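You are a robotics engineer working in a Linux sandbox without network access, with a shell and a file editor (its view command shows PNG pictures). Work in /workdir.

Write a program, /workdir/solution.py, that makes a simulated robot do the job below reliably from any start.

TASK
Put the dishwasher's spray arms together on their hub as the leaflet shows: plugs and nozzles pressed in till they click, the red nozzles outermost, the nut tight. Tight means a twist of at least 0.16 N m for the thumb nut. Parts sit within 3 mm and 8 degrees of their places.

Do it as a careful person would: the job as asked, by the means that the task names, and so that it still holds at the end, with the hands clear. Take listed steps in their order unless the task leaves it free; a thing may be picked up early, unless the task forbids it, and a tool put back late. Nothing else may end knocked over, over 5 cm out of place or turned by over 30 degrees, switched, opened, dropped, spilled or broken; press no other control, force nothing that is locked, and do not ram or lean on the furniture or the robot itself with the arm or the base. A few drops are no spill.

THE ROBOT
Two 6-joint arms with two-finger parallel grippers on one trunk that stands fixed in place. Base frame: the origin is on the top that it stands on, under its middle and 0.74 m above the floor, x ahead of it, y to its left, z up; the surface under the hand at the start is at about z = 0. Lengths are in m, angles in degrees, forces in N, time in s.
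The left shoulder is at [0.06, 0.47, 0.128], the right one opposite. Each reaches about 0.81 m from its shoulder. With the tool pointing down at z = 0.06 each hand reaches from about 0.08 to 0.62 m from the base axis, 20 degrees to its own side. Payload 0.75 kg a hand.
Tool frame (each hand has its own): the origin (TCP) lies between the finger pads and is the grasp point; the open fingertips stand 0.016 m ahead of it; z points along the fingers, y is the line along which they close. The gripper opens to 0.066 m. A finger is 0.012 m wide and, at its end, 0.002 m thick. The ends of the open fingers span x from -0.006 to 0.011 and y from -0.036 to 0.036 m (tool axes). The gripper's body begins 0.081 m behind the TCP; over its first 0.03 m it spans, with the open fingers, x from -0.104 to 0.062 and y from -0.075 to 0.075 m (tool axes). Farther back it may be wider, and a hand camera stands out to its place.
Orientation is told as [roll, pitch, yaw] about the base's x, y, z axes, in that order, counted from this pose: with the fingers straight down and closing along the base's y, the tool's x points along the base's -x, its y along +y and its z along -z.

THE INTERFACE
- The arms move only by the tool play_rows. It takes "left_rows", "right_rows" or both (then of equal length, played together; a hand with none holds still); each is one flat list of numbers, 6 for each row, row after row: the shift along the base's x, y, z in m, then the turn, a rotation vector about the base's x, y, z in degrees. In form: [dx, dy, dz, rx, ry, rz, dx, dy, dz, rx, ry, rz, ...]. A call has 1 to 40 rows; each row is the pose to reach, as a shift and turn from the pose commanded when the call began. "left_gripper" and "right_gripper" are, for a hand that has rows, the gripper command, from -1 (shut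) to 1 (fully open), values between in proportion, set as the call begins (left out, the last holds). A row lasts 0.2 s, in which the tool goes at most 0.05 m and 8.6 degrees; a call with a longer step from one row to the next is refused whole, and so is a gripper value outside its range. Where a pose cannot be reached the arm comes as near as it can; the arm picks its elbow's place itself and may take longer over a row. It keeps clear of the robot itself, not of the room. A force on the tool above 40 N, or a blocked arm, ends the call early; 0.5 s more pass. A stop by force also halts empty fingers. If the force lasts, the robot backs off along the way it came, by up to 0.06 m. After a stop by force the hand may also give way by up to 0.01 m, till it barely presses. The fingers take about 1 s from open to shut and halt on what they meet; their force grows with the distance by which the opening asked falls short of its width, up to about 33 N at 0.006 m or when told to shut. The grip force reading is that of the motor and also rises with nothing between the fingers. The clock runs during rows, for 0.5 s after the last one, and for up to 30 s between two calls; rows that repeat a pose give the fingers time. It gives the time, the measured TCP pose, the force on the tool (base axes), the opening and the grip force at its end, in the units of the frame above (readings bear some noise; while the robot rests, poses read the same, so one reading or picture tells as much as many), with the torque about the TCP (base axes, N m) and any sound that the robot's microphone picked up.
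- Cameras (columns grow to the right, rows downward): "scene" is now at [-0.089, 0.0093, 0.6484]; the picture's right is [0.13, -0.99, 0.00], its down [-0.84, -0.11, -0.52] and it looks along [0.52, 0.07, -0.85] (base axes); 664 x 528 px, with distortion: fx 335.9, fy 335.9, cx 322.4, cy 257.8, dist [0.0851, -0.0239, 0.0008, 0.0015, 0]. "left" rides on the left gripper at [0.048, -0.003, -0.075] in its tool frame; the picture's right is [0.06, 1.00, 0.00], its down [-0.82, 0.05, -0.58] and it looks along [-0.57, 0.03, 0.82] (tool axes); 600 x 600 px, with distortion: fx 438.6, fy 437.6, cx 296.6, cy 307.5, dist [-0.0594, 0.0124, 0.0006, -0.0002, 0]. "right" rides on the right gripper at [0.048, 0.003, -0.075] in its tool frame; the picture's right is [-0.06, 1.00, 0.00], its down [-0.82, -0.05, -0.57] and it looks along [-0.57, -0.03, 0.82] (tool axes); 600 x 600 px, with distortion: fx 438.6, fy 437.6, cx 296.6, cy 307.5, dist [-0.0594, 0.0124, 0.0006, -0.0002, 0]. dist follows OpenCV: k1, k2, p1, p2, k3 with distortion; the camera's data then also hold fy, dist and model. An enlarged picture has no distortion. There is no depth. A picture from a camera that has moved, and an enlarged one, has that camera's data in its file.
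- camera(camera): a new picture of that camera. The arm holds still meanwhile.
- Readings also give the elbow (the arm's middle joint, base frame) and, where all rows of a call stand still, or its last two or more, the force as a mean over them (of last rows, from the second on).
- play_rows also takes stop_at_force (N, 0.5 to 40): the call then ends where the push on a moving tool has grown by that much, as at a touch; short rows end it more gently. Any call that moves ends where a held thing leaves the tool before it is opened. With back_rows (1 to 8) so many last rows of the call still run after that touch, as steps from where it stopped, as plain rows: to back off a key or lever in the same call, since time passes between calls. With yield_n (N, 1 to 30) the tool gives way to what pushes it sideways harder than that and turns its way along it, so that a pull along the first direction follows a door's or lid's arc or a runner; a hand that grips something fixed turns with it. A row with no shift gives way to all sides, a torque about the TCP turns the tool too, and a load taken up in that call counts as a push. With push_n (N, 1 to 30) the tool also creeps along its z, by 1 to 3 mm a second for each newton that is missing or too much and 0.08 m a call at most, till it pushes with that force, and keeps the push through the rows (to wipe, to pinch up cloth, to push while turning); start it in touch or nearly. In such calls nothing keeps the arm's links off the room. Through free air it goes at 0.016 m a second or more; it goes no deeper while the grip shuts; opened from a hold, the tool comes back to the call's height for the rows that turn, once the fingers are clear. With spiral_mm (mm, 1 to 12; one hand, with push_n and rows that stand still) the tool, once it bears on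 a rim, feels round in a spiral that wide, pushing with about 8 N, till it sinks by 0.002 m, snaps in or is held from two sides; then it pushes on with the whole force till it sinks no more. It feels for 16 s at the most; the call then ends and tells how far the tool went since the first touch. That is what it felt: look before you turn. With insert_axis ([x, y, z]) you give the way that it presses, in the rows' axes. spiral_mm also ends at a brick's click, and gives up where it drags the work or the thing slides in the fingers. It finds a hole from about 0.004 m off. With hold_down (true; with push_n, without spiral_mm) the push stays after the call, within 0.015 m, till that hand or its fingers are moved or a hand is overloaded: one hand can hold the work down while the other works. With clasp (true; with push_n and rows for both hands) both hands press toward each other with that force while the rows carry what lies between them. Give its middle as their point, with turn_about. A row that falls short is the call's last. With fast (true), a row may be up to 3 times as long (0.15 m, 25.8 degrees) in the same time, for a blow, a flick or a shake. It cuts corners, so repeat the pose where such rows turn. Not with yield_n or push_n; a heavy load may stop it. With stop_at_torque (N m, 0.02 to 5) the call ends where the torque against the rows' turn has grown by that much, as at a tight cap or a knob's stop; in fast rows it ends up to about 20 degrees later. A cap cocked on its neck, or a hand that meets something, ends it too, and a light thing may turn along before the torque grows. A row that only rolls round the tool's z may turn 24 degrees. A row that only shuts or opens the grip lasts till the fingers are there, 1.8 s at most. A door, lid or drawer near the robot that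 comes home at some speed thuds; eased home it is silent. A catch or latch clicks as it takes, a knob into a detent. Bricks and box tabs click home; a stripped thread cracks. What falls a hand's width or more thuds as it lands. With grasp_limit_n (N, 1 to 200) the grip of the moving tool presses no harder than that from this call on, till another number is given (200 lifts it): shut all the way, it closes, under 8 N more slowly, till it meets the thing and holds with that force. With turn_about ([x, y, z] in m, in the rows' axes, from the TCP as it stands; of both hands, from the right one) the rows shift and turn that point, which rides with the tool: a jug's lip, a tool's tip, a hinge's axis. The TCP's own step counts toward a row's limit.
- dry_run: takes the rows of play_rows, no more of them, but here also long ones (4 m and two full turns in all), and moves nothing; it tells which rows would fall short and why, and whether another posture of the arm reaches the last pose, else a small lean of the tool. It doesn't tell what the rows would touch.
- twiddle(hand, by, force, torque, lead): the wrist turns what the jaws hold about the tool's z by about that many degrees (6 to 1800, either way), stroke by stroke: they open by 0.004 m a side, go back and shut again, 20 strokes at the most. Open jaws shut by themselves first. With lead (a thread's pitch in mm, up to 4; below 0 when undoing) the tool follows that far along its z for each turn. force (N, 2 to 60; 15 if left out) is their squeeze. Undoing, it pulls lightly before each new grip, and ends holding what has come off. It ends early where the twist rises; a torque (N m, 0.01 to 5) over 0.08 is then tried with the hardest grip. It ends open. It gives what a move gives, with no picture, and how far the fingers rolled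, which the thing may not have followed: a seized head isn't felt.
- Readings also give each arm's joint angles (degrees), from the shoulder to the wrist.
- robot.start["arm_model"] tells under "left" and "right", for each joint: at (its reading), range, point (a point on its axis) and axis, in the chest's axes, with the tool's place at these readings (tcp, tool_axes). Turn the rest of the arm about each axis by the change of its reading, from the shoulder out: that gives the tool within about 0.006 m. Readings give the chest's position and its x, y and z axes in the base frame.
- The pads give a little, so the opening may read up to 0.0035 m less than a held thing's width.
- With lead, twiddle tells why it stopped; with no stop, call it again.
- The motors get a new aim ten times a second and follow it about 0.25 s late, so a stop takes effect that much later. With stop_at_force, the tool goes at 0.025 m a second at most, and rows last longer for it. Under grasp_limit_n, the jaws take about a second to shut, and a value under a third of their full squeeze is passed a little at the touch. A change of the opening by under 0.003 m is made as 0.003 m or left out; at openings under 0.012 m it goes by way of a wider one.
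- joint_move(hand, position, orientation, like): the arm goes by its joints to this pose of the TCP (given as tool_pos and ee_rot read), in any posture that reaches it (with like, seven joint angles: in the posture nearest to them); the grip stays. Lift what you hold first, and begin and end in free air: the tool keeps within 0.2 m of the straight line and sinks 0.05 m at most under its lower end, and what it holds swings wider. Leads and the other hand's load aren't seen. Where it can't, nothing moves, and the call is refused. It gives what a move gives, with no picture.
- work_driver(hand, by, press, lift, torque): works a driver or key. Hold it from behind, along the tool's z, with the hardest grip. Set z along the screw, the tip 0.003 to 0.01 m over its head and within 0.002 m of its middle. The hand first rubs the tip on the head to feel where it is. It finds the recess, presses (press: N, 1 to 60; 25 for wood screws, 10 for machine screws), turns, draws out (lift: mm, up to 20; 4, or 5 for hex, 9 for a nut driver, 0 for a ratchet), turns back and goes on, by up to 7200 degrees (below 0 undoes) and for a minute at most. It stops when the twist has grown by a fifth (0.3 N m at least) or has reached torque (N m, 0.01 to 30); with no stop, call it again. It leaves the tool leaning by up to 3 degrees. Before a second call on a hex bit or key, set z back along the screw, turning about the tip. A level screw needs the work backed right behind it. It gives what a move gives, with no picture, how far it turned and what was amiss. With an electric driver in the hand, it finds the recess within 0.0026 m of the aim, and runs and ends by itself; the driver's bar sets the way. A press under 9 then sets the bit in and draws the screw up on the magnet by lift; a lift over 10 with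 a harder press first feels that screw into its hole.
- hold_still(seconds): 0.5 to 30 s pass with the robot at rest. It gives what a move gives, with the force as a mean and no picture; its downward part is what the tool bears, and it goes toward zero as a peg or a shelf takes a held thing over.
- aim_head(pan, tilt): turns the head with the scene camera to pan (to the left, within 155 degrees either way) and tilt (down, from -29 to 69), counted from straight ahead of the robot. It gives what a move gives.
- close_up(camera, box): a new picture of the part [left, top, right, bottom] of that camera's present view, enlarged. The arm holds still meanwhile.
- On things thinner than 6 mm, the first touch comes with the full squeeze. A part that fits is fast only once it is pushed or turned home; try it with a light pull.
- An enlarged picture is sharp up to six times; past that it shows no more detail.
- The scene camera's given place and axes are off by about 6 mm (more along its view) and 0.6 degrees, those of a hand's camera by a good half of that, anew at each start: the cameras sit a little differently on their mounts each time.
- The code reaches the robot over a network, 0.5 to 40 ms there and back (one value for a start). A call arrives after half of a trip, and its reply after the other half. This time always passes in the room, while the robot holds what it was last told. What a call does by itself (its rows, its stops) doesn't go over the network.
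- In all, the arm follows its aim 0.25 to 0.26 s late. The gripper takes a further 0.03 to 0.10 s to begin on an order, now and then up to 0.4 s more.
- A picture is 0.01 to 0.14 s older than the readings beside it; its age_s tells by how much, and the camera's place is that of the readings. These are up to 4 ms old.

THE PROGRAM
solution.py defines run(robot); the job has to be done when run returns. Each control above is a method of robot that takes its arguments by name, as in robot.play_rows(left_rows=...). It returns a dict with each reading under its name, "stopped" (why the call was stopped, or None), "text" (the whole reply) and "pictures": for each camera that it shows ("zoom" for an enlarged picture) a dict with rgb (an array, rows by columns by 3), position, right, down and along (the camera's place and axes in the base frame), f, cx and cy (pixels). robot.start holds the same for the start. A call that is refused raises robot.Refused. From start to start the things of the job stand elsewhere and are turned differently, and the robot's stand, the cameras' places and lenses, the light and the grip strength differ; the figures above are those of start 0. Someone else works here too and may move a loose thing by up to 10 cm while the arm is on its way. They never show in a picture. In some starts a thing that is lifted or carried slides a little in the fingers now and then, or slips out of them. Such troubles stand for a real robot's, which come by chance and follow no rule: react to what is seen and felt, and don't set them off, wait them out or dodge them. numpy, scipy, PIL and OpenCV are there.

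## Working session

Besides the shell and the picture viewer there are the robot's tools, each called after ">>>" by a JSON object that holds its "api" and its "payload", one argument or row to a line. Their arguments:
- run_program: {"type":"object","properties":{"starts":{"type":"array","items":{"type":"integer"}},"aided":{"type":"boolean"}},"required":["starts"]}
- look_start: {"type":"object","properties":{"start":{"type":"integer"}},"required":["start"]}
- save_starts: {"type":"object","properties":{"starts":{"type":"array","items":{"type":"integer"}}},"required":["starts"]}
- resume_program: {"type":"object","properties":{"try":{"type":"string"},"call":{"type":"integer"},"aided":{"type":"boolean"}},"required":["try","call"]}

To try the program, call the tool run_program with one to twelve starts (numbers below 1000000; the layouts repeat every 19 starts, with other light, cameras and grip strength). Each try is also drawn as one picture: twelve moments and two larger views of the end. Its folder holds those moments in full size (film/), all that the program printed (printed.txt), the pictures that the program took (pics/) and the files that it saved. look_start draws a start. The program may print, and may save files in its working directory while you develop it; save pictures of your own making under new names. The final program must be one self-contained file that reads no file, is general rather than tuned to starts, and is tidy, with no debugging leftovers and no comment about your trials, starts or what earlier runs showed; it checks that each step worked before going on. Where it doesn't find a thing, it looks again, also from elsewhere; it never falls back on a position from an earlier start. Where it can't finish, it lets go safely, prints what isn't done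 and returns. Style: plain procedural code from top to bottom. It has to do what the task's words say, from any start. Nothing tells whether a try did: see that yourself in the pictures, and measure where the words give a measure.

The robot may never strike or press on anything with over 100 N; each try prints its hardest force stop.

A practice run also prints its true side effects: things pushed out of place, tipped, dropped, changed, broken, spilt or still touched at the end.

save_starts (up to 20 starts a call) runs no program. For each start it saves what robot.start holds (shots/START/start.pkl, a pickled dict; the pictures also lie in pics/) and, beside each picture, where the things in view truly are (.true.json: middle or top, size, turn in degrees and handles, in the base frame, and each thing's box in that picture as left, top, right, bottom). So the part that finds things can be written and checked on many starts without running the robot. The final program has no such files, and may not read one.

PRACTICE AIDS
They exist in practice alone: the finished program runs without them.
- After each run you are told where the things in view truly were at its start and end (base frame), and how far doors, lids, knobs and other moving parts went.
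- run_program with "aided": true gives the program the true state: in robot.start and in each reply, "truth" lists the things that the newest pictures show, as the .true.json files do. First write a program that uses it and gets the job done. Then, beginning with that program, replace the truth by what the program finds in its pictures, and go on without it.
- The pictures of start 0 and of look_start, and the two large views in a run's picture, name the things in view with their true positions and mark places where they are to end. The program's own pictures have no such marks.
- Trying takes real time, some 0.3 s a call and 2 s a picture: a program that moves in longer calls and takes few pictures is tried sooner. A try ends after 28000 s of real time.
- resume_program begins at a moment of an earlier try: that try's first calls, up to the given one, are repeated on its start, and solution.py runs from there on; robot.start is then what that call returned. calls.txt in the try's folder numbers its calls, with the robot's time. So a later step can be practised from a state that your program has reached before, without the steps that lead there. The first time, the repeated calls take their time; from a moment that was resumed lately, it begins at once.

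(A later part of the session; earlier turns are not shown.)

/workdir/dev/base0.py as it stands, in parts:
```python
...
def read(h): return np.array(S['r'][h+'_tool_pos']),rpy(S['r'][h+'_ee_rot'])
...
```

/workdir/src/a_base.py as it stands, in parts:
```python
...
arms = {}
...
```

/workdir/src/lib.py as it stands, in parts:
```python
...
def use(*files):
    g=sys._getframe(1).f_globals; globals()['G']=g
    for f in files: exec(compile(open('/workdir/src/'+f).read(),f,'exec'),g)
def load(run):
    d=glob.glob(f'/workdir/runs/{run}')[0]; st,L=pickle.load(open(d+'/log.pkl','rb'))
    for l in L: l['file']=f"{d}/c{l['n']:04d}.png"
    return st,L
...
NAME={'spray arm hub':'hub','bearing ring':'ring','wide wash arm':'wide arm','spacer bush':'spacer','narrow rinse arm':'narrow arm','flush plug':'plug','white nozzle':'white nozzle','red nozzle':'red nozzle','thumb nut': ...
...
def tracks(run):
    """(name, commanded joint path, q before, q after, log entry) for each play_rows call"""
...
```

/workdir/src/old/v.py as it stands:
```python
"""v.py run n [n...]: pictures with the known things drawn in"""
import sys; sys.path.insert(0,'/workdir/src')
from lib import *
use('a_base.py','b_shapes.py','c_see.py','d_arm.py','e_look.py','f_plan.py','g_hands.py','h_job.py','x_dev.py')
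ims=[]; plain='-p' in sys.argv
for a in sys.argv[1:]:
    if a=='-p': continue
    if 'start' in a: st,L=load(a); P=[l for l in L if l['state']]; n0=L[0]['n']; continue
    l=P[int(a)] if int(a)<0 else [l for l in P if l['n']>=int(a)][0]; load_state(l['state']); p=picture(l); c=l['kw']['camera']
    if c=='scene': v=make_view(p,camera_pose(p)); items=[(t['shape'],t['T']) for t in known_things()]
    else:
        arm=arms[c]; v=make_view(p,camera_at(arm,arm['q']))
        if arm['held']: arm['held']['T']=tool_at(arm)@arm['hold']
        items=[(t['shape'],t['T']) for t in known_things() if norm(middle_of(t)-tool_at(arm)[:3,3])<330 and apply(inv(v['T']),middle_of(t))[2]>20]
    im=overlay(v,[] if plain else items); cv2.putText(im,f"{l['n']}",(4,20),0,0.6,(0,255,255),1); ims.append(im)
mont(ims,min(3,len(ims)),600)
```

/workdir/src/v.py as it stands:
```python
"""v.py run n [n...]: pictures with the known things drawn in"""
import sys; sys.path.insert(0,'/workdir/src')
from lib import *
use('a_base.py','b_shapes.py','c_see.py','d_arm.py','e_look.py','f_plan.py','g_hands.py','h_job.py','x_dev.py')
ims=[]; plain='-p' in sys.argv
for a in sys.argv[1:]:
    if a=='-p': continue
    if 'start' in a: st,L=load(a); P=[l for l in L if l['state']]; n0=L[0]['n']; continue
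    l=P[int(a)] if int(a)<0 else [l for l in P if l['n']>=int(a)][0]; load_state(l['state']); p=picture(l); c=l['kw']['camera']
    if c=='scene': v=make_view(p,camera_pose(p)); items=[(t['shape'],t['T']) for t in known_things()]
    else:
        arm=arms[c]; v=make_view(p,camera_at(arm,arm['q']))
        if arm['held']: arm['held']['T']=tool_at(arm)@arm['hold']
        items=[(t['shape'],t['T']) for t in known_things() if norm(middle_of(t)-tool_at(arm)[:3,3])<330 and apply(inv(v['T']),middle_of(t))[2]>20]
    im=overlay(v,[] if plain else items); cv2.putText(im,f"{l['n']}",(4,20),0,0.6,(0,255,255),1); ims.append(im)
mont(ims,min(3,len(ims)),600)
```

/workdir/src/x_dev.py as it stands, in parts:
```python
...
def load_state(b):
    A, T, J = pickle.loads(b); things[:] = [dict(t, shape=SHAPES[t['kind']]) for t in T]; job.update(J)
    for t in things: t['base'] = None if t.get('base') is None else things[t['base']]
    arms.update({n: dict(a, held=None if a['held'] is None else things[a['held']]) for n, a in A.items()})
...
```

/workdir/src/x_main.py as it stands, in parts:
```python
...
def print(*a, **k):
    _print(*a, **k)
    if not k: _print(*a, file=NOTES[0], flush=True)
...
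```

```bash
cd /workdir/src; cat > t23.py <<'EOF'
import sys; sys.path.insert(0,'/workdir/src')
from lib import *
use('a_base.py','b_shapes.py','c_see.py','d_arm.py','e_look.py','f_plan.py','g_hands.py','h_job.py','x_dev.py')
import re
note=lambda *a:None
for run_ in sys.argv[1:]:
  st,L=load(run_); byn={l['n']:l for l in L}
  TR={t[4]['n']:t for t in tracks(run_)}
  ns=[int(m.group(1)) for m in re.finditer(r'\[(\d+)\] started',open(glob.glob(f'/workdir/runs/{run_}')[0]+'/notes.txt').read())]
  for n in ns:
    prev=[p for p in L if p['n']<n and p['state']][-1]
    load_state(prev['state']); arm=[a for a in arms.values() if a['held']][0]; thing=arm['held']
    if thing['kind']=='nut': continue
    def tru(l):
        t={NAME.get(x['name']):x for x in l['reply']['truth']}
        if thing['kind'] not in t or 'hub' not in t: return np.zeros(3)*np.nan
        return 1000*(np.array(t[thing['kind']]['centre'])-t['hub']['centre'])+[0,0,73]
    a,b=TR[prev['n']+1],TR[prev['n']+2]; nm=arm['name']
    print(run_[4:],n,thing['kind'][:6],'true',tru(prev),tru(byn[n]),'dq',a[3]-a[2],b[3]-b[2],'cmd-q',a[1][-1]-a[3],'F',np.array(b[4]['reply'][nm+'_contact_force']))
EOF
python3 t23.py 026_start0 026_start1 026_start3 026_start6 026_start7 026_start8 026_start10 | sed 's/  */ /g'
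```

```text
start0 76 ring true [ 0. 0. 152.] [ 0. -2. 132.] dq [-0.01 2.14 0.05 0.16 -0.17 -0.24] [-0.05 0.25 -0.35 0.01 0.42 -0.05] cmd-q [-0.02 -0.3 -0.6 -0.13 0.23 0.21] F [-2.6 7. 10.9]
start0 85 ring true [ 0. 1. 152.] [ 0. 0. 123.] dq [-0.01 2.29 -0.02 0.08 -0.09 0. ] [ 0.16 1.02 0. -0.3 -0.12 -0.39] cmd-q [ 0.06 -0.38 -0.51 0.12 0.11 -0.06] F [-0.9 -1.3 1.7]
start0 114 wide a true [ -1. 4. 162.] [ 0. 1. 143.] dq [-0.04 1.85 0.05 0.03 -0.21 -0.04] [ 0.01 0.2 0.12 -0. -0.61 0.03] cmd-q [ 0.06 -0.13 -0.68 -0.02 0.35 -0.01] F [ 0.6 -0.7 5.8]
start0 133 wide a true [ -1. 2. 162.] [ 0. 0. 137.] dq [-0.08 1.92 0.24 -0. -0.24 -0.08] [ 0.01 0.89 -0.16 0.13 -0.24 0.01] cmd-q [ 0.1 -0.24 -0.93 0. 0.39 0.04] F [ 1.1 -2.9 0.3]
start0 258 spacer true [ -1. 4. 158.] [ -1. 2. 138.] dq [ 0.06 2.16 -0.21 -0.08 0.17 -0.02] [ 0.03 0.14 0.05 -0.02 -0.39 0.04] cmd-q [-0.04 -0.29 -0.22 0.06 -0.16 0.04] F [0. 0.2 7.6]
start0 267 spacer true [ 0. 6. 158.] [ 0. 1. 137.] dq [ 0.1 2.15 -0.04 0.04 -0.58 -0.03] [ 0.05 0.32 -0.14 0.04 -0.38 -0.05] cmd-q [-0.1 -0.06 -0.44 -0.01 0.58 0.02] F [ 0.6 -1.7 9.7]
start0 277 spacer true [ 1. 5. 159.] [ 0. 0. 132.] dq [ 0.04 2.32 -0.2 0.14 -0.06 0.02] [ 0.13 0.9 -0.23 0.03 -0.26 0.02] cmd-q [-0.04 -0.2 -0.37 -0.13 0.12 0.05] F [ 1. -2.9 3.3]
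start0 303 spacer true [ -2. 5. 159.] [ -1. 2. 138.] dq [ 0.02 2.15 -0. -0.13 -0.42 0.15] [-0.02 0.24 -0.08 -0.01 -0.26 -0.02] cmd-q [-0.02 -0.07 -0.55 0.14 0.55 -0.13] F [-0.9 2.6 8. ]
start0 315 spacer true [ 0. 5. 159.] [ 0. 1. 137.] dq [ 0.08 2.37 -0.17 -0.05 -0.17 0.06] [ 0.03 0.45 -0.36 0.11 -0.18 0.01] cmd-q [-0.08 0.08 -0.41 0.08 0.24 -0.04] F [-0.1 -1.3 10.1]
start0 351 spacer true [ 0. 0. 159.] [ 1. 0. 138.] dq [ 0. 2.37 0.03 -0.07 -0.07 0.11] [-0.01 0.12 -0.15 0.02 0.22 -0.01] cmd-q [-0.01 -0.14 -0.73 0.04 0.15 -0.09] F [-1.1 2.1 13.2]
start0 360 spacer true [ -1. 4. 158.] [ 0. 0. 128.] dq [-0.02 2.57 -0.49 0.03 0.13 -0.01] [-0.04 1.12 0.06 0.08 -0.38 -0.04] cmd-q [ 0.02 -0.44 -0.17 -0.04 -0.03 -0.05] F [-2. 4.3 -0.9]
start0 375 spacer true [ -1. 1. 159.] [ 0. 0. 128.] dq [-0.04 2.24 0.08 0.04 -0.11 -0.02] [-0.03 1.14 0.16 0.02 -0.19 -0.02] cmd-q [ 0.03 -0.18 -0.56 -0.01 0.2 0.01] F [-2.1 3.7 -0.5]
start0 401 narrow true [ -2. 2. 160.] [ 0. 0. 130.] dq [-0.01 2.25 -0.08 -0.01 0.03 0.09] [-0.11 1.3 -0.3 0.08 -0.16 -0.02] cmd-q [ 0. -0.19 -0.47 0.02 0.04 -0.14] F [-1.1 3.3 -0.8]
start1 77 ring true [ 0. 0. 155.] [ 0. 0. 129.] dq [ 0. 1.81 0.26 0.16 -0.3 -0.15] [ 0.01 0.7 0.1 -0.33 0.05 0.12] cmd-q [-0.02 0.06 -0.76 -0.09 0.32 0.18] F [ 0.7 -3.2 3.3]
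start1 87 ring true [ 0. 1. 153.] [ 1. 0. 124.] dq [-0.01 2.19 0.18 0.01 -0.12 -0.01] [ 0.02 0.65 0.14 -0.13 -0.21 0.03] cmd-q [-0. -0.38 -0.67 0.02 0.06 -0.03] F [ 0.9 -2.7 2.1]
start1 120 wide a true [ 0. 2. 163.] [ 0. 0. 136.] dq [ 0.03 1.93 0.32 0.12 -0.27 0.02] [-0.12 0.68 0.12 0.17 -0.43 0.07] cmd-q [-0.06 -0.42 -0.92 -0.24 0.3 -0.12] F [ 0.8 -0.4 -0.3]
start1 226 spacer true [ 1. -1. 159.] [ 1. -1. 137.] dq [ 0. 2.17 0.03 -0.02 0.02 0.05] [ 0.03 0.36 -0.52 0.04 0.57 0.02] cmd-q [ 0.05 -0.5 -0.55 0.01 -0. -0.11] F [-4.6 10.6 8.3]
start1 242 spacer true [ 1. 0. 161.] [ 1. -2. 137.] dq [-0.04 2.45 -0.1 -0. -0.13 -0. ] [ 0.01 0.39 -0.54 0.04 0.56 0.01] cmd-q [ 0.07 -0.32 -0.44 0. 0.17 -0.06] F [-2.8 4.1 10.3]
start1 259 spacer true [ 1. 0. 162.] [ 1. -2. 138.] dq [ 0.03 2.36 0.08 0.04 -0.21 0.12] [-0.06 0.42 -0.45 0.04 0.54 -0.06] cmd-q [ 0.02 -0.39 -0.51 -0.04 0.21 -0.03] F [-1.6 3.2 9.9]
start1 268 spacer true [ 0. -3. 158.] [ 1. -3. 139.] dq [-0.02 1.85 0.01 0.02 -0.09 0.05] [-0.06 0.25 -0.32 0.06 0.43 -0.05] cmd-q [ 0.07 -0.04 -0.44 0.02 0.05 0.02] F [-6.2 11.4 10.4]
start1 278 spacer true [ 0. 0. 159.] [ 1. -1. 137.] dq [-0.01 2.04 0.21 0.03 -0.23 0.01] [-0.07 0.28 -0.36 0.08 0.37 -0.1 ] cmd-q [ 0.06 -0.04 -0.65 -0.09 0.13 0.07] F [-2.4 6.1 10.7]
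start1 294 spacer true [ 0. 0. 159.] [ 0. 0. 126.] dq [-0.02 2.45 -0.04 0.02 0.11 0.01] [-0.1 1.06 -0. 0.22 0.02 -0.14] cmd-q [ 0.05 -0.43 -0.46 -0.04 -0.14 -0.04] F [ 0. -0.3 2.7]
start1 319 narrow true [ 0. 2. 159.] [ 0. 0. 128.] dq [ 0.01 2.02 0.13 -0.05 -0.38 0.12] [-0.08 1.08 0.09 0.15 -0.24 0.05] cmd-q [ 0.02 -0.2 -0.58 -0.06 0.3 -0.17] F [ 0.9 -1.2 1.8]
start3 112 ring true [ 0. 1. 153.] [ 0. 0. 124.] dq [ 0. 2.08 0.07 0.17 -0.23 -0.07] [ 0.05 0.99 0.03 -0.21 0.27 0.04] cmd-q [-0. -0.09 -0.52 -0.07 0.15 0.11] F [ 1. -2.5 3.5]
start3 172 wide a true [ 0. -1. 163.] [ 0. 0. 136.] dq [ 0.02 2.02 0.18 0.09 -0.14 -0.06] [-0.06 1.03 -0.22 -0.09 0.6 0.01] cmd-q [-0.06 -0.51 -0.88 -0.14 0.2 0. ] F [-4.1 9.5 -0.7]
start3 265 spacer true [ 0. 1. 160.] [ 0. 0. 129.] dq [ 0.02 2.31 0.31 -0.12 -0.12 -0.08] [ 0.04 0.91 0.13 0.05 -0.14 0.01] cmd-q [ 0.01 -0.26 -0.73 0.09 0.14 0.11] F [-1.1 2.1 0.5]
start3 353 narrow true [ 0. -1. 160.] [ 0. -1. 139.] dq [-0.02 1.82 0.56 0.18 -0.53 -0.02] [-0.01 0.09 0.13 -0.02 0.06 -0.01] cmd-q [ 0.01 -0.16 -1.23 -0.11 0.63 0.05] F [-1. 2.8 10.2]
start3 372 narrow true [ -1. -1. 159.] [ 0. -1. 139.] dq [ 0.04 2.27 -0.34 0.03 0.33 0.04] [-0.02 0.19 -0.15 -0.09 0.32 0.07] cmd-q [-0.04 -0.72 -0.52 -0.01 -0.15 -0.01] F [-0.2 0.8 12.4]
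start3 415 narrow true [ 0. -1. 160.] [ 0. 0. 128.] dq [-0.05 2.29 0.1 -0. 0.16 0.04] [ 0. 0.98 0.32 -0.07 -0.03 -0.03] cmd-q [ 0.02 -0.67 -0.56 0. -0.14 -0.02] F [ 0.3 0.5 -0.9]
start6 78 ring true [ 1. 1. 154.] [ 0. 1. 125.] dq [-0.06 2.11 0.13 0.05 -0.01 -0.23] [ 0.11 0.61 0.33 0.1 -0.32 -0.2 ] cmd-q [ 0.05 -0.24 -0.65 0.08 -0.06 0.23] F [ 0.7 -2.8 2.5]
start6 105 wide a true [ 3. -4. 166.] [ 2. -2. 140.] dq [ 0. 1.7 0.28 0.05 0.09 -0.28] [-0.12 0.75 0.16 0.19 0.36 -0.11] cmd-q [ 0.01 0.02 -0.92 -0.14 -0.07 0.33] F [-0.8 4.2 4.4]
start6 117 wide a true [ 1. 0. 162.] [ 0. 0. 134.] dq [ 0.04 1.88 0.23 -0.3 -0.35 0.38] [-0.08 0.85 0.24 0.65 -0.05 -0.11] cmd-q [ 0.06 -0.46 -0.88 0.09 0.38 -0.23] F [-0.5 3.6 -1. ]
start6 204 spacer true [ 0. 0. 159.] [ 0. 0. 125.] dq [-0.08 2.45 0.05 0.17 0.05 -0.12] [ 0.09 1.05 0.15 -0.18 -0.01 0.1 ] cmd-q [ 0.08 -0.58 -0.62 -0.15 0.07 0.16] F [-0.6 3.7 0.5]
start6 232 narrow true [ 1. -2. 162.] [ 2. -2. 139.] dq [ 0.03 2.24 -0.06 -0.11 0.13 0.06] [-0.15 0.44 -0.38 0.23 0.42 -0.35] cmd-q [-0.04 -0.46 -0.75 0.08 -0.03 -0.08] F [-2.8 7.5 8.5]
start6 242 narrow true [ 0. 0. 161.] [ 0. 0. 128.] dq [-0.01 1.91 0.46 -0.18 -0.59 0.05] [-0.1 1.32 -0.04 0.55 0.38 0.12] cmd-q [-0.04 -0.15 -1.2 0.04 0.75 0.01] F [-2.3 10.9 -4.3]
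start7 80 ring true [ 0. 0. 152.] [ 0. 1. 125.] dq [ 0.02 2.22 -0.25 -0.01 0.38 0.18] [ 0.17 0.61 0.27 -0.48 -0.1 -0. ] cmd-q [ 0.01 -0.65 -0.22 0.17 -0.4 -0.1 ] F [ 0.6 -3.2 3.5]
start7 194 wide a true [ 1. -2. 162.] [ 0. -2. 143.] dq [ 0.03 1.84 0.15 0.16 -0.03 0. ] [ 0. 0.21 -0.29 -0.02 0.34 -0.19] cmd-q [-0. -0.35 -0.8 -0.21 0.04 -0.04] F [-2.4 6.8 6.9]
start7 207 wide a true [ -1. 1. 160.] [ 0. 0. 130.] dq [ 0.06 2.2 0.11 -0.14 -0.26 0.04] [-0.01 1.15 -0.52 0.03 0.45 -0.06] cmd-q [-0.02 -0.45 -0.65 0.01 0.19 -0.03] F [ 1.1 -2.3 5.4]
start7 302 spacer true [ -1. 0. 158.] [ 0. 0. 127.] dq [-0.01 2.15 0.08 -0.08 -0.13 0.03] [-0.07 1.02 0.1 0.19 0.08 -0.09] cmd-q [-0.06 -0.66 -0.49 0.11 0.11 -0.18] F [-2.8 5.6 -1. ]
start7 334 narrow true [ 1. -2. 153.] [ 0. 0. 132.] dq [ 0.14 1.25 0.28 -0.15 -0.07 -0.12] [-0.05 0.44 0.69 0.09 -0.21 -0.27] cmd-q [-0.14 0.39 -0.83 0.03 0.08 0.08] F [ 0.5 -0.5 9. ]
start7 407 narrow true [ 2. -4. 161.] [ 4. -8. 155.] dq [ 0.08 0.87 -0.14 -0.28 -0.52 -0.25] [-0.06 0.06 -0.01 0.05 -0.43 -0.28] cmd-q [-0.13 0.79 -0.54 0.22 0.48 0.13] F [ 2.8 -6. 14.5]
start7 418 narrow true [ 0. 0. 161.] [ 0. 0. 129.] dq [ 0.08 2.26 0.05 -0.18 0.02 0.06] [0. 1. 0.05 0.3 0.13 0.12] cmd-q [-0.08 -0.63 -0.54 -0.04 -0.08 -0.08] F [-0.2 -0.3 -0.2]
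start8 88 ring true [ 0. 0. 154.] [ 0. 1. 123.] dq [-0.06 2.57 -0.09 0.09 0.29 -0.03] [ 0.08 1.07 -0.08 -0.3 0.18 0.05] cmd-q [ 0.03 -0.35 -0.45 0.06 -0.3 -0.03] F [ 0.1 -2.1 3.6]
start8 207 wide a true [ 1. -1. 163.] [ 0. -2. 143.] dq [-0.05 1.89 0.09 0.12 -0.27 -0.01] [ 0.04 0.34 0.02 0.1 0.06 -0.07] cmd-q [ 0.04 -0.38 -0.87 -0.09 0.46 -0.01] F [-0.5 -1.3 7.8]
start8 220 wide a true [ 0. -1. 163.] [ 0. -1. 142.] dq [ 0. 1.94 0.09 0.07 -0.24 0.04] [-0.05 0.46 -0.06 0.11 0.38 -0.06] cmd-q [-0.04 -0.28 -1.02 -0.05 0.5 0.03] F [-4.5 11.9 2.5]
start8 239 wide a true [ 1. -2. 163.] [ 1. -3. 143.] dq [-0.02 1.94 0.11 0.1 -0.11 -0.07] [-0. 0.3 -0.17 0.05 0.36 -0. ] cmd-q [-0.01 -0.19 -0.85 -0.03 0.2 0.1 ] F [0.3 3.4 9.8]
start8 250 wide a true [ 1. -2. 162.] [ 0. -1. 142.] dq [-0.03 2.15 0.16 0.1 0.21 -0.08] [-0.03 0.15 -0.02 0.1 0.28 -0.04] cmd-q [-0.03 -0.53 -0.85 -0.12 -0.08 0.08] F [-2.2 6.6 7.8]
start8 262 wide a true [ 0. -1. 162.] [ 0. -2. 142.] dq [-0.02 1.87 0.28 0.12 -0.43 0.02] [-0.05 0.14 0.26 0.01 -0.03 -0.17] cmd-q [ 0.01 -0.26 -0.97 -0.1 0.41 -0.02] F [ 0.4 -0.4 13.1]
start10 74 ring true [ 0. 1. 152.] [ 0. 1. 125.] dq [-0.05 1.79 0.08 -0.01 -0.17 -0.12] [ 0.03 0.89 -0.02 0.02 0.25 0.04] cmd-q [ 0.02 -0.1 -0.7 -0.02 0.19 0.06] F [-0.3 0.5 1.6]
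start10 135 wide a true [ 2. 1. 164.] [ 0. 0. 135.] dq [ 0.01 1.89 0.1 0.06 0.09 -0.19] [ 0.05 0.83 0.17 0.17 -0.11 0.09] cmd-q [ 0.06 -0.52 -0.75 -0.19 -0.09 0.06] F [-1.7 11.2 -5.1]
start10 214 spacer true [ 1. 1. 158.] [ 0. 1. 130.] dq [-0.02 1.74 0.2 -0.05 -0.12 0.04] [-0.02 0.86 0.21 0.09 -0.08 -0.01] cmd-q [-0.02 -0.05 -0.84 0.02 0.16 -0.08] F [-1.1 3.4 0.6]
start10 247 narrow true [ -2. 5. 159.] [ 0. 2. 140.] dq [-0.02 2.09 -0.55 -0.08 0.29 0. ] [-0.04 0.36 -0.33 0.08 -0.11 -0.03] cmd-q [ 0.05 -0.58 -0.14 -0.09 -0.11 -0.06] F [ 1.8 -1.4 6.4]
start10 257 narrow true [ -1. 5. 158.] [ 0. 0. 139.] dq [ 0.04 1.74 -0. -0.07 -0.08 -0.06] [-0.04 0.59 -0.46 0.09 -0.32 0.1 ] cmd-q [-0.09 -0.08 -0.65 -0.03 0.14 -0.09] F [ 1.8 -5.1 6.6]
start10 267 narrow true [ 1. 1. 160.] [ 0. -1. 127.] dq [-0.04 2.04 0.11 -0.17 -0.13 0.03] [ 0.09 1.31 0.08 0.25 -0.07 0.06] cmd-q [ 0.04 -0.35 -0.74 0.06 0.08 -0.12] F [-2.9 10.9 -2.5]
```

```bash
cd /workdir; python3 src/v.py 026_start0 248 252 255 026_start10 234 244 026_start6 96
```

```text
(no output)
```

View /tmp/a.png

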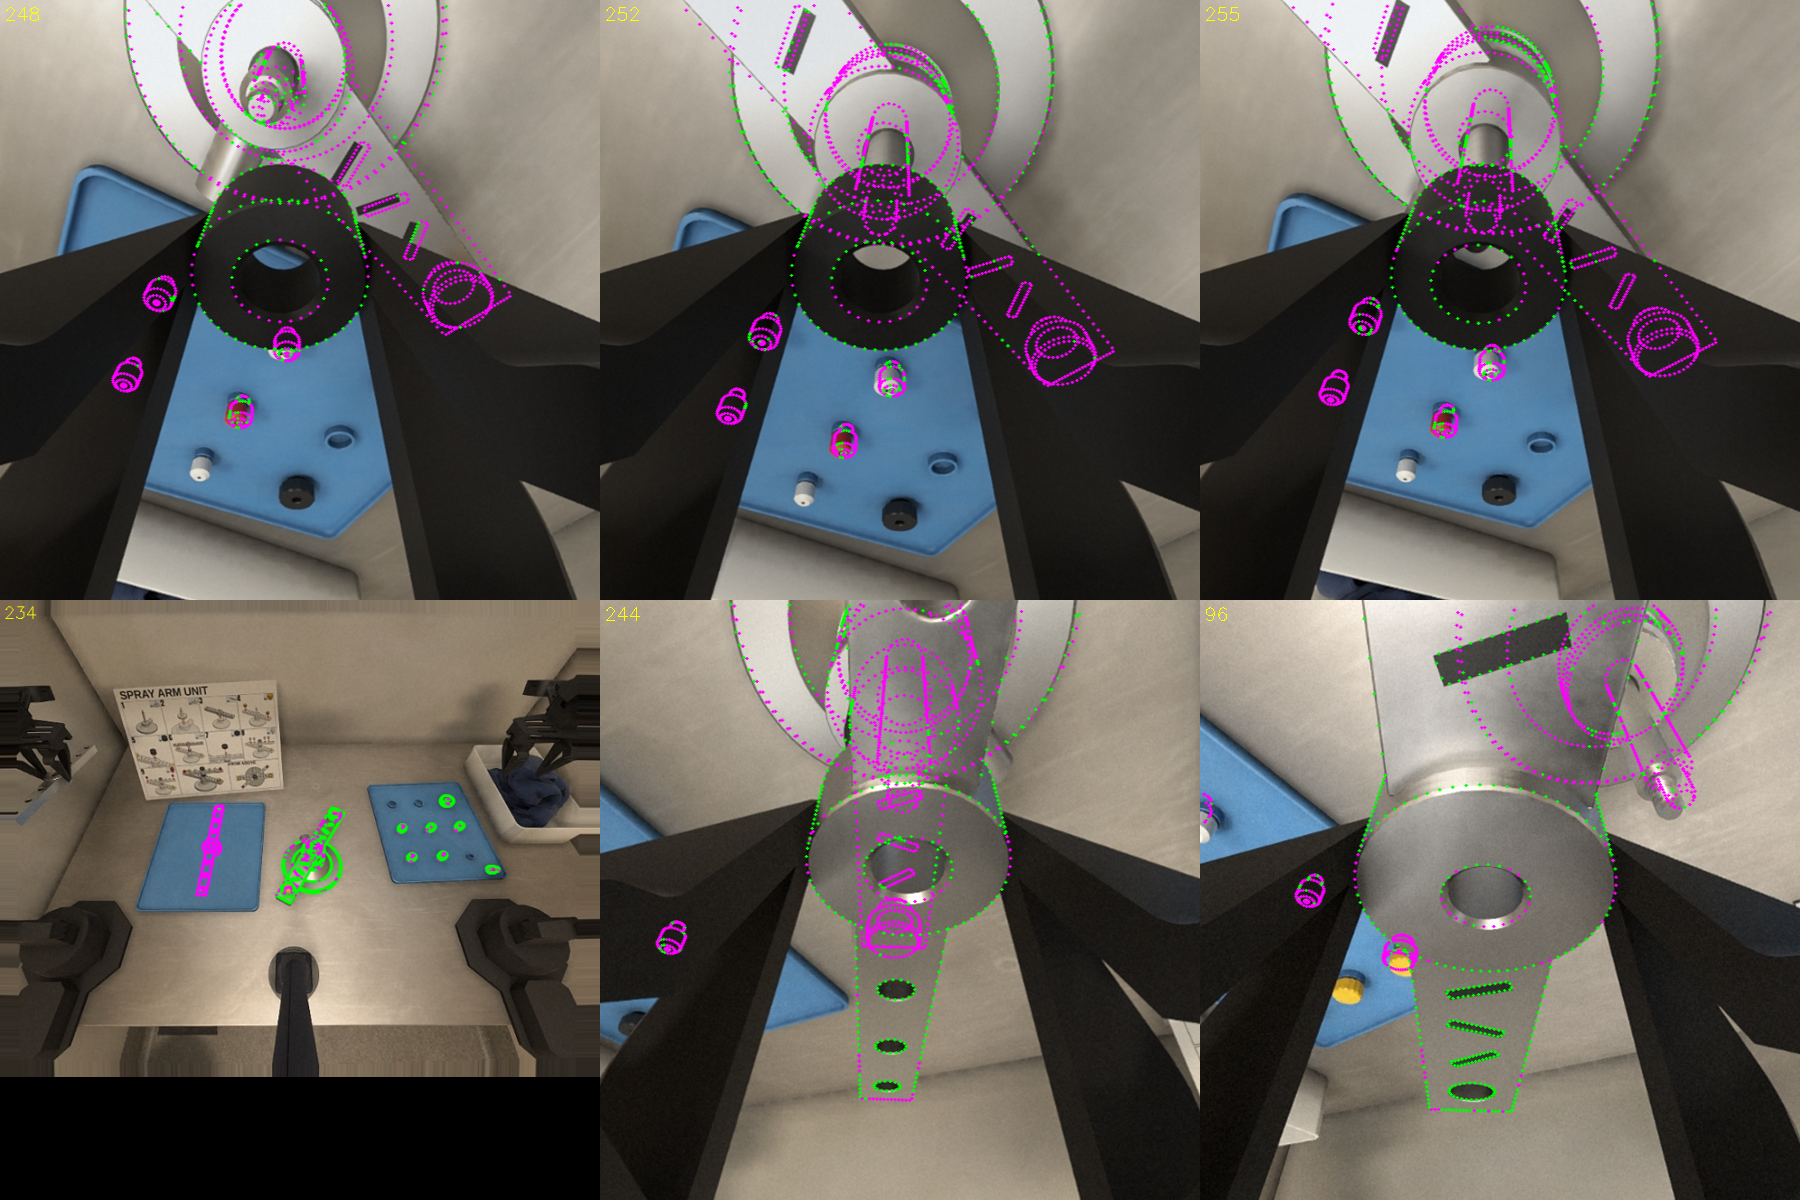

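```bash
cd /workdir/runs; echo START7; sed -n '/== ring/,/== wide arm/p' 026_start7/notes.txt | grep -v survey | cut -c1-170 | head -50; echo START8; sed -n '/== calibrated: call 27/,/== calibrated: call 64/p' 026_start8/notes.txt | grep -v "survey [^h]" | cut -c1-170; echo START3; sed -n '/== calibrated: call 27/,/== calibrated: call 86/p' 026_start3/notes.txt | grep -v "survey [^h]" | cut -c1-170; echo START0;  sed -n '/== wide arm/,/== plug/p' 026_start0/notes.txt | grep -v survey | cut -c1-170 | head -30
```

```text
START7
    [88] == ring: call 88 t 171.2
    [88] grip wide arm left 1.66 (np.float64(11.999999999999972), array([ 12.66,  -5.1 , 138.76,   0.87,  32.84,   9.09]))
    [90] spot wide arm [-1.13 -0.23 -0.75] [-0.14  0.77  0.2 ] 0.92 304
    [92] spot wide arm [ 0.19 -0.36 -0.43] [ 0.1  -0.04 -0.03] 0.92 312
    [94] settle 0 0.6 0.31
    [95] width 49.4 49.9 [-1.14  0.61  0.05]
    [98] hold [-0.7   0.01  0.46 -0.1  -0.05 -0.49] 0.89 262 (0, 0, 0, 0, 0, 0)
    [98] spot hub [ 3.27 -4.02  2.55] [ 0.16 -0.11 -0.  ] 0.83 138
    [107] settle 7 0.46 0.76
    [108] hold [-0.01 -0.01  0.01 -0.   -0.    0.01] 0.87 257 (0, 0, 0, 0, 0, 0)
    [108] lined up 0.45 0.75
Trying again, as the wide arm cannot be made out between the fingers.
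    [111] == trouble: call 111 t 213.6
Trying again, as the left arm did not get to where it was sent.
    [117] == trouble: call 117 t 230.4
    [121] hold [-1.28 -0.07  0.09 -0.45  7.15  0.32] 0.82 247 (0, 0, -4, 0, 12, 0)
    [122] settle 0 1.1 -0.37
    [131] grip wide arm left 1.82 (np.float64(11.999999999999972), array([ 11.8 ,  -4.72, 138.32,   1.38,  32.84,   7.33]))
    [133] spot wide arm [-3.81 -2.77 -1.09] [-0.07  0.85  1.13] 0.89 297
    [135] spot wide arm [ 0.52 -0.28 -0.11] [ 0.03 -0.04 -0.02] 0.94 316
    [138] settle 1 0.44 0.57
    [139] width 49.4 49.9 [-0.71  0.14 -0.75]
    [142] hold [-0.2  -0.09 -0.12 -0.25 -0.06  0.19] 0.87 258 (0, 0, 0, 0, 0, 0)
    [142] spot hub [11.52 -3.82  4.  ] [0.37 0.18 0.  ] 0.75 173
    [148] settle 4 0.96 -0.92
    [149] hold [-0.04 -0.    0.01 -0.05  0.07  0.02] 0.85 250 (0, 0, 0, 0, 0, 0)
    [149] lined up 0.96 -0.91
Trying again, as the wide arm cannot be made out between the fingers.
    [152] == trouble: call 152 t 294.2
Trying again, as the wide arm cannot be made out between the fingers.
    [159] == trouble: call 159 t 310.9
    [163] settle 0 1.18 -1.79
    [172] grip wide arm left 1.82 (np.float64(11.999999999999972), array([ 10.47,  -5.17, 138.84,   5.18,  32.5 ,  -5.93]))
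    [174] spot wide arm [-3.69 -2.83 -0.91] [0.01 0.82 0.13] 0.91 304
    [176] spot wide arm [ 0.37 -0.69 -0.09] [ 0.08 -0.09  0.01] 0.92 309
    [178] settle 0 0.27 -0.11
    [179] width 49.4 49.9 [ 0.1   0.38 -0.01]
    [182] hold [ 0.16 -0.05  0.2  -0.02 -0.02  0.36] 0.82 240 (0, 0, 0, 0, 0, 0)
    [182] spot hub [8.59 0.3  0.71] [1.05 0.45 0.  ] 0.74 179
    [190] settle 6 0.98 0.2
    [191] hold [-0.01 -0.    0.02  0.02 -0.02 -0.02] 0.81 239 (0, 0, 0, 0, 0, 0)
    [191] lined up 1.01 0.18
    [194] hold [-0.03  0.    0.04 -0.07  0.12  0.02] 0.87 257 (0, 0, 0, 0, 0, 0)
    [194] started [-1.33 -0.12 72.13] 72.0
    [197] hold [-0.   -0.   -0.04 -0.03  0.04  0.01] 0.87 257 (0, 0, 0, 0, 0, 0)
    [197] spot hub [-1.93  4.41 -3.66] [ 1.03  0.33 -0.  ] 0.8 189
    [203] settle 4 0.66 1.69
    [204] hold [-0.01 -0.    0.    0.01 -0.   -0.01] 0.88 258 (0, 0, 0, 0, 0, 0)
    [204] lined up 0.68 1.69
    [207] hold [ 0.02  0.01  0.01  0.02 -0.15  0.02] 0.81 239 (0, 0, 0, 0, 0, 0)
START8
    [27] == calibrated: call 27 t 47.0
    [29] spot hub [ 0.18 -0.19 -0.09] [-0.05 -0.12 -0.  ] 0.83 316
    [31] spindle right 13.5 [-106.63   83.16    0.  ]
    [38] spot hub [-4.03  4.28 -0.3 ] [ 0.01 -0.03  0.  ] 0.91 343
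Trying again, as the hub is not where it was.
    [41] == trouble: call 41 t 76.9
    [46] survey hub 1.23 [207.35 -16.07   0.  ] 0.0
    [64] calibrated left [ 0.52  0.19  0.03 -2.57  0.66 -1.89 -3.87 -2.68  0.21 -3.44 -3.21 -4.42  0.    0.06  0.18] [ 0.67  0.77  0.43  0.74  0.71  0.54  0.9   1.04  0.7
    [64] == calibrated: call 64 t 122.0
START3
    [27] == calibrated: call 27 t 50.7
    [29] spot hub [-0.47 -0.04 -0.26] [-0.12 -0.11  0.  ] 0.96 349
    [31] spindle right 13.7 [-121.71  -35.36    0.  ]
  [33] STOP stopped in row 13 (right hand): the held thing left the tool; the commanded pose is now the measured one
Trying again, as the right arm was stopped: stopped in row 13 (right hand): the held thing left the tool; the commanded pose is now the measured one.
    [33] == trouble: call 33 t 66.5
    [40] survey hub 1.16 [288.72 -16.07   0.  ] 0.0
    [42] spot hub [ 3.64 -3.06 -0.61] [-0.06 -0.23 -0.  ] 0.85 338
    [44] spindle right 13.7 [ -8.72 -23.93   0.  ]
    [49] spot hub [ 0.67 -0.02  0.2 ] [ 0.04 -0.    0.  ] 0.91 313
Trying again, as the hub is not where it was.
    [52] == trouble: call 52 t 103.2
    [57] survey hub 1.22 [243.52  35.16   0.  ] 0.0
    [59] spot hub [ 2.49 -0.9  -0.95] [-0.07 -0.25  0.  ] 0.88 331
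    [61] spindle right 13.7 [  6.48 -65.16   0.  ]
    [67] spot hub [2.6  1.75 0.63] [ 0.02 -0.01  0.  ] 0.9 312
    [86] calibrated left [-0.28  0.06  0.38 -0.27 -0.05 -2.34  7.29 -2.86  1.42 -4.57 -4.01  1.4  -0.09  0.1  -0.06] [0.97 0.98 0.64 1.22 0.9  0.76 0.94 1.4  1.19 3.57 2.
    [86] == calibrated: call 86 t 172.5
START0
    [141] == wide arm: call 141 t 265.0
    [141] grip plug right 0.84 (np.float64(11.999999999999972), array([-41.13,  29.22,  86.42,   0.57,  54.49,   1.7 ]))
    [144] spot plug [ 0.42 -1.53 -0.13] [-0.47 -0.07 -0.  ] 0.77 85
    [146] spot plug [ 0.34  0.28 -0.17] [-0.19  0.05 -0.  ] 0.75 82
    [148] settle 0 0.86 -0.48
    [149] width 26.4 27.44 [0.52 0.61 0.28]
    [152] hold [-0.25 -0.08  0.44 -0.07  0.03  0.01] 0.74 51 (0, 0, 0, 0, 0, 0)
    [152] spot wide arm [ 6.06 15.99  0.14] [  0.09  -0.01 -10.69] 0.18 26
Trying again, as the wide arm is not where it was.
    [152] == trouble: call 152 t 287.2
    [157] turn wide arm 0.0 0.34
    [159] hold [ 0.09 -0.04 -0.05 -0.14 -0.16  0.03] 0.75 52 (0, 0, 0, 0, 0, 0)
    [159] spot wide arm [ 4.59 17.74  0.84] [-0.08 -0.32 -8.92] 0.3 42
Trying again, as the wide arm is not where it was.
    [159] == trouble: call 159 t 302.3
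    [162] hold [ 0.03 -0.11  0.03 -0.44 -0.17  0.09] 0.8 56 (0, 0, 0, 0, 0, 0)
    [163] settle 0 0.92 0.05
    [172] turn wide arm 0.0 0.34
    [172] grip plug right 1.2 (np.float64(11.999999999999972), array([-39.75,   0.32, 130.33,  -0.15,  39.5 ,   3.78]))
    [174] spot plug [ 1.02 -5.48 -0.85] [-0.31  0.12 -0.  ] 0.79 89
    [176] spot plug [ 0.19 -0.1  -0.97] [-0.13  0.23 -0.  ] 0.72 79
    [178] settle 0 0.36 -0.53
    [179] width 26.3 27.44 [-0.36 -0.13  0.5 ]
    [182] hold [ 0.34 -0.13  2.28  0.24 -0.28 -0.05] 0.84 61 (0, 0, 0, 0, 0, 0)
    [182] spot wide arm [ 5.46 16.57 -0.34] [  0.01   0.16 -11.7 ] 0.19 28
Trying again, as the wide arm is not where it was.
    [182] == trouble: call 182 t 349.8
    [187] turn wide arm 0.0 0.34
    [189] hold [ 0.12  0.12  1.53  0.11 -0.08 -0.02] 0.81 61 (0, 0, 0, 0, 0, 0)
    [189] spot wide arm [-1.86 -2.4  -0.78] [-0.8  -0.19  1.43] 0.91 145
```

```bash
cd /workdir; python3 src/v.py 026_start7 111 152 026_start8 41 026_start0 152 189 026_start3 52; python3 - <<'EOF'
import sys; sys.path.insert(0,'/workdir/src')
from lib import *
for run,a,b,nm in (('026_start7',106,112,'left'),('026_start3',30,52,'right'),('026_start8',30,42,'right')):
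  st,L=load(run); print(run)
  for l in L:
    if a<=l['n']<=b:
        r=l['reply']
        if l['call']=='camera': print(l['n'],[ (t['name'],t['centre'],t['yaw'],t['tilt']) for t in r['truth'] if 'wide' in t['name'] or 'hub' in t['name']])
        else: print(l['n'],l['call'],r.get(nm+'_tool_pos'),r.get(nm+'_ee_rot'),r.get(nm+'_contact_force'),r.get(nm+'_width'),r.get('heard'))
EOF
```

```text
026_start7
106 play_rows [0.2531, -0.0506, 0.1863] [-4.5, -10.5, -32.6] [2.8, -7.9, 0.8] 0.0494 None
107 play_rows [0.2527, -0.0491, 0.1828] [-4.2, -10.2, -32.6] [-1.8, 5.3, -6.0] 0.0494 None
108 [('spray arm hub', [0.255, -0.046, 0.073], -45.0, 0), ('wide wash arm', [0.257, -0.05, 0.167], -27.0, 0)]
109 play_rows [0.2533, -0.05, 0.1715] [-3.4, -9.2, -32.9] [-0.2, 0.7, 9.9] 0.0494 None
110 play_rows [0.2521, -0.0494, 0.1607] [-2.8, -8.0, -33.0] [0.9, -1.0, 3.6] 0.0494 None
111 [('spray arm hub', [0.255, -0.046, 0.073], -45.0, 0), ('wide wash arm', [0.256, -0.049, 0.145], -27.0, 9)]
112 play_rows [0.3332, 0.45, 0.2594] [-5.1, -2.3, -6.5] [1.3, 0.0, -0.5] 0.0494 None
026_start3
30 play_rows [0.3912, -0.0006, 0.0725] [1.1, -14.0, 86.2] [-4.4, -3.6, -1.6] 0.0399 None
31 play_rows [0.3919, -0.0002, 0.0728] [0.9, -14.2, 86.2] [0.7, -0.3, 1.0] 0.0137 None
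32 play_rows [0.3542, -0.0278, 0.0701] [1.3, -14.2, 83.3] [17.8, 9.7, 0.4] 0.0137 None
33 play_rows [0.2794, -0.0324, 0.071] [3.0, -13.2, 83.1] [-1.4, -2.4, -0.3] 0.0 None
34 play_rows [0.2783, -0.0319, 0.0712] [3.1, -13.3, 83.2] [-1.1, -2.8, -0.2] 0.0099 None
35 joint_move [0.2753, -0.0363, 0.0722] [3.9, -11.6, 83.1] [-2.6, -3.8, -2.4] 0.0099 None
36 play_rows [0.3242, -0.4649, 0.2563] [-0.7, 0.6, -3.8] [-0.9, -0.4, -1.0] 0.0661 None
37 [('spray arm hub', [0.283, -0.015, 0.073], -129.0, 0), ('wide wash arm', [0.349, 0.403, 0.019], -1.0, 0)]
38 close_up None None None None None
39 close_up None None None None None
40 close_up None None None None None
41 play_rows [0.2796, -0.0109, 0.1895] [0.4, -15.3, -18.3] [3.8, 10.2, 3.8] 0.0661 None
42 [('spray arm hub', [0.283, -0.015, 0.073], -129.0, 0), ('wide wash arm', [0.349, 0.403, 0.019], -1.0, 0)]
43 play_rows [0.2852, -0.0148, 0.0731] [0.5, -15.7, -18.9] [0.2, 1.3, 0.9] 0.0399 None
44 play_rows [0.285, -0.0153, 0.0731] [0.4, -15.7, -19.0] [-0.6, -0.2, 0.2] 0.0137 None
45 play_rows [0.2747, -0.0295, 0.0724] [0.7, -15.5, -18.7] [9.2, 19.9, -0.2] 0.0137 None
46 play_rows [0.2745, -0.0297, 0.0724] [0.7, -15.4, -18.7] [-1.2, -4.1, -0.7] 0.0137 None
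47 play_rows [0.2745, -0.0297, 0.0724] [0.7, -15.4, -18.7] [0.3, 1.6, 0.3] 0.0657 None
48 play_rows [0.2738, -0.03, 0.201] [0.5, -15.4, -18.7] [-0.7, -2.4, -2.3] 0.0657 None
49 [('spray arm hub', [0.273, -0.029, 0.073], -127.0, 0), ('wide wash arm', [0.349, 0.403, 0.019], -1.0, 0)]
50 play_rows [0.3252, -0.4652, 0.2568] [-0.6, 0.3, -3.9] [-1.4, 0.8, -0.5] 0.0657 None
51 play_rows [0.3253, -0.4653, 0.2569] [-0.6, 0.3, -3.9] [-0.8, 0.3, 0.4] 0.0657 None
52 [('spray arm hub', [0.237, 0.038, 0.073], -127.0, 0), ('wide wash arm', [0.349, 0.403, 0.019], -1.0, 0)]
026_start8
30 play_rows [0.3882, -0.1193, 0.0748] [0.2, -15.2, 48.2] [0.3, 0.6, -0.4] 0.04 None
31 play_rows [0.3881, -0.1185, 0.0746] [0.4, -15.5, 48.1] [0.8, -0.1, -0.4] 0.0135 None
32 play_rows [0.3444, -0.0895, 0.0706] [1.5, -14.5, 46.2] [6.8, -3.9, 0.2] 0.0138 None
33 play_rows [0.3132, -0.0549, 0.0689] [1.0, -14.5, 44.8] [4.7, -14.3, -0.6] 0.0138 None
34 play_rows [0.2795, -0.0334, 0.0685] [1.2, -14.1, 45.8] [4.4, -11.6, -0.2] 0.0138 None
35 play_rows [0.2761, -0.0317, 0.0684] [1.3, -14.0, 46.2] [0.8, 5.4, 2.4] 0.0135 None
36 play_rows [0.2765, -0.0318, 0.0683] [1.1, -14.2, 46.1] [1.3, 4.8, 0.0] 0.066 None
37 play_rows [0.2752, -0.0315, 0.1996] [1.3, -13.9, 46.8] [3.4, 6.7, 1.8] 0.066 None
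38 [('spray arm hub', [0.264, -0.027, 0.073], -82.0, 0), ('wide wash arm', [0.308, 0.309, 0.019], 8.0, 0)]
39 play_rows [0.336, -0.4655, 0.2576] [1.4, -0.5, 3.6] [-0.6, -0.3, -0.4] 0.066 None
40 play_rows [0.3361, -0.4655, 0.2579] [1.4, -0.6, 3.6] [0.0, -0.5, -0.4] 0.066 None
41 [('spray arm hub', [0.214, -0.013, 0.073], -81.0, 0), ('wide wash arm', [0.308, 0.309, 0.019], 8.0, 0)]
42 play_rows [0.3362, -0.4656, 0.2581] [1.4, -0.6, 3.6] [0.2, -0.4, -1.1] 0.066 None
```

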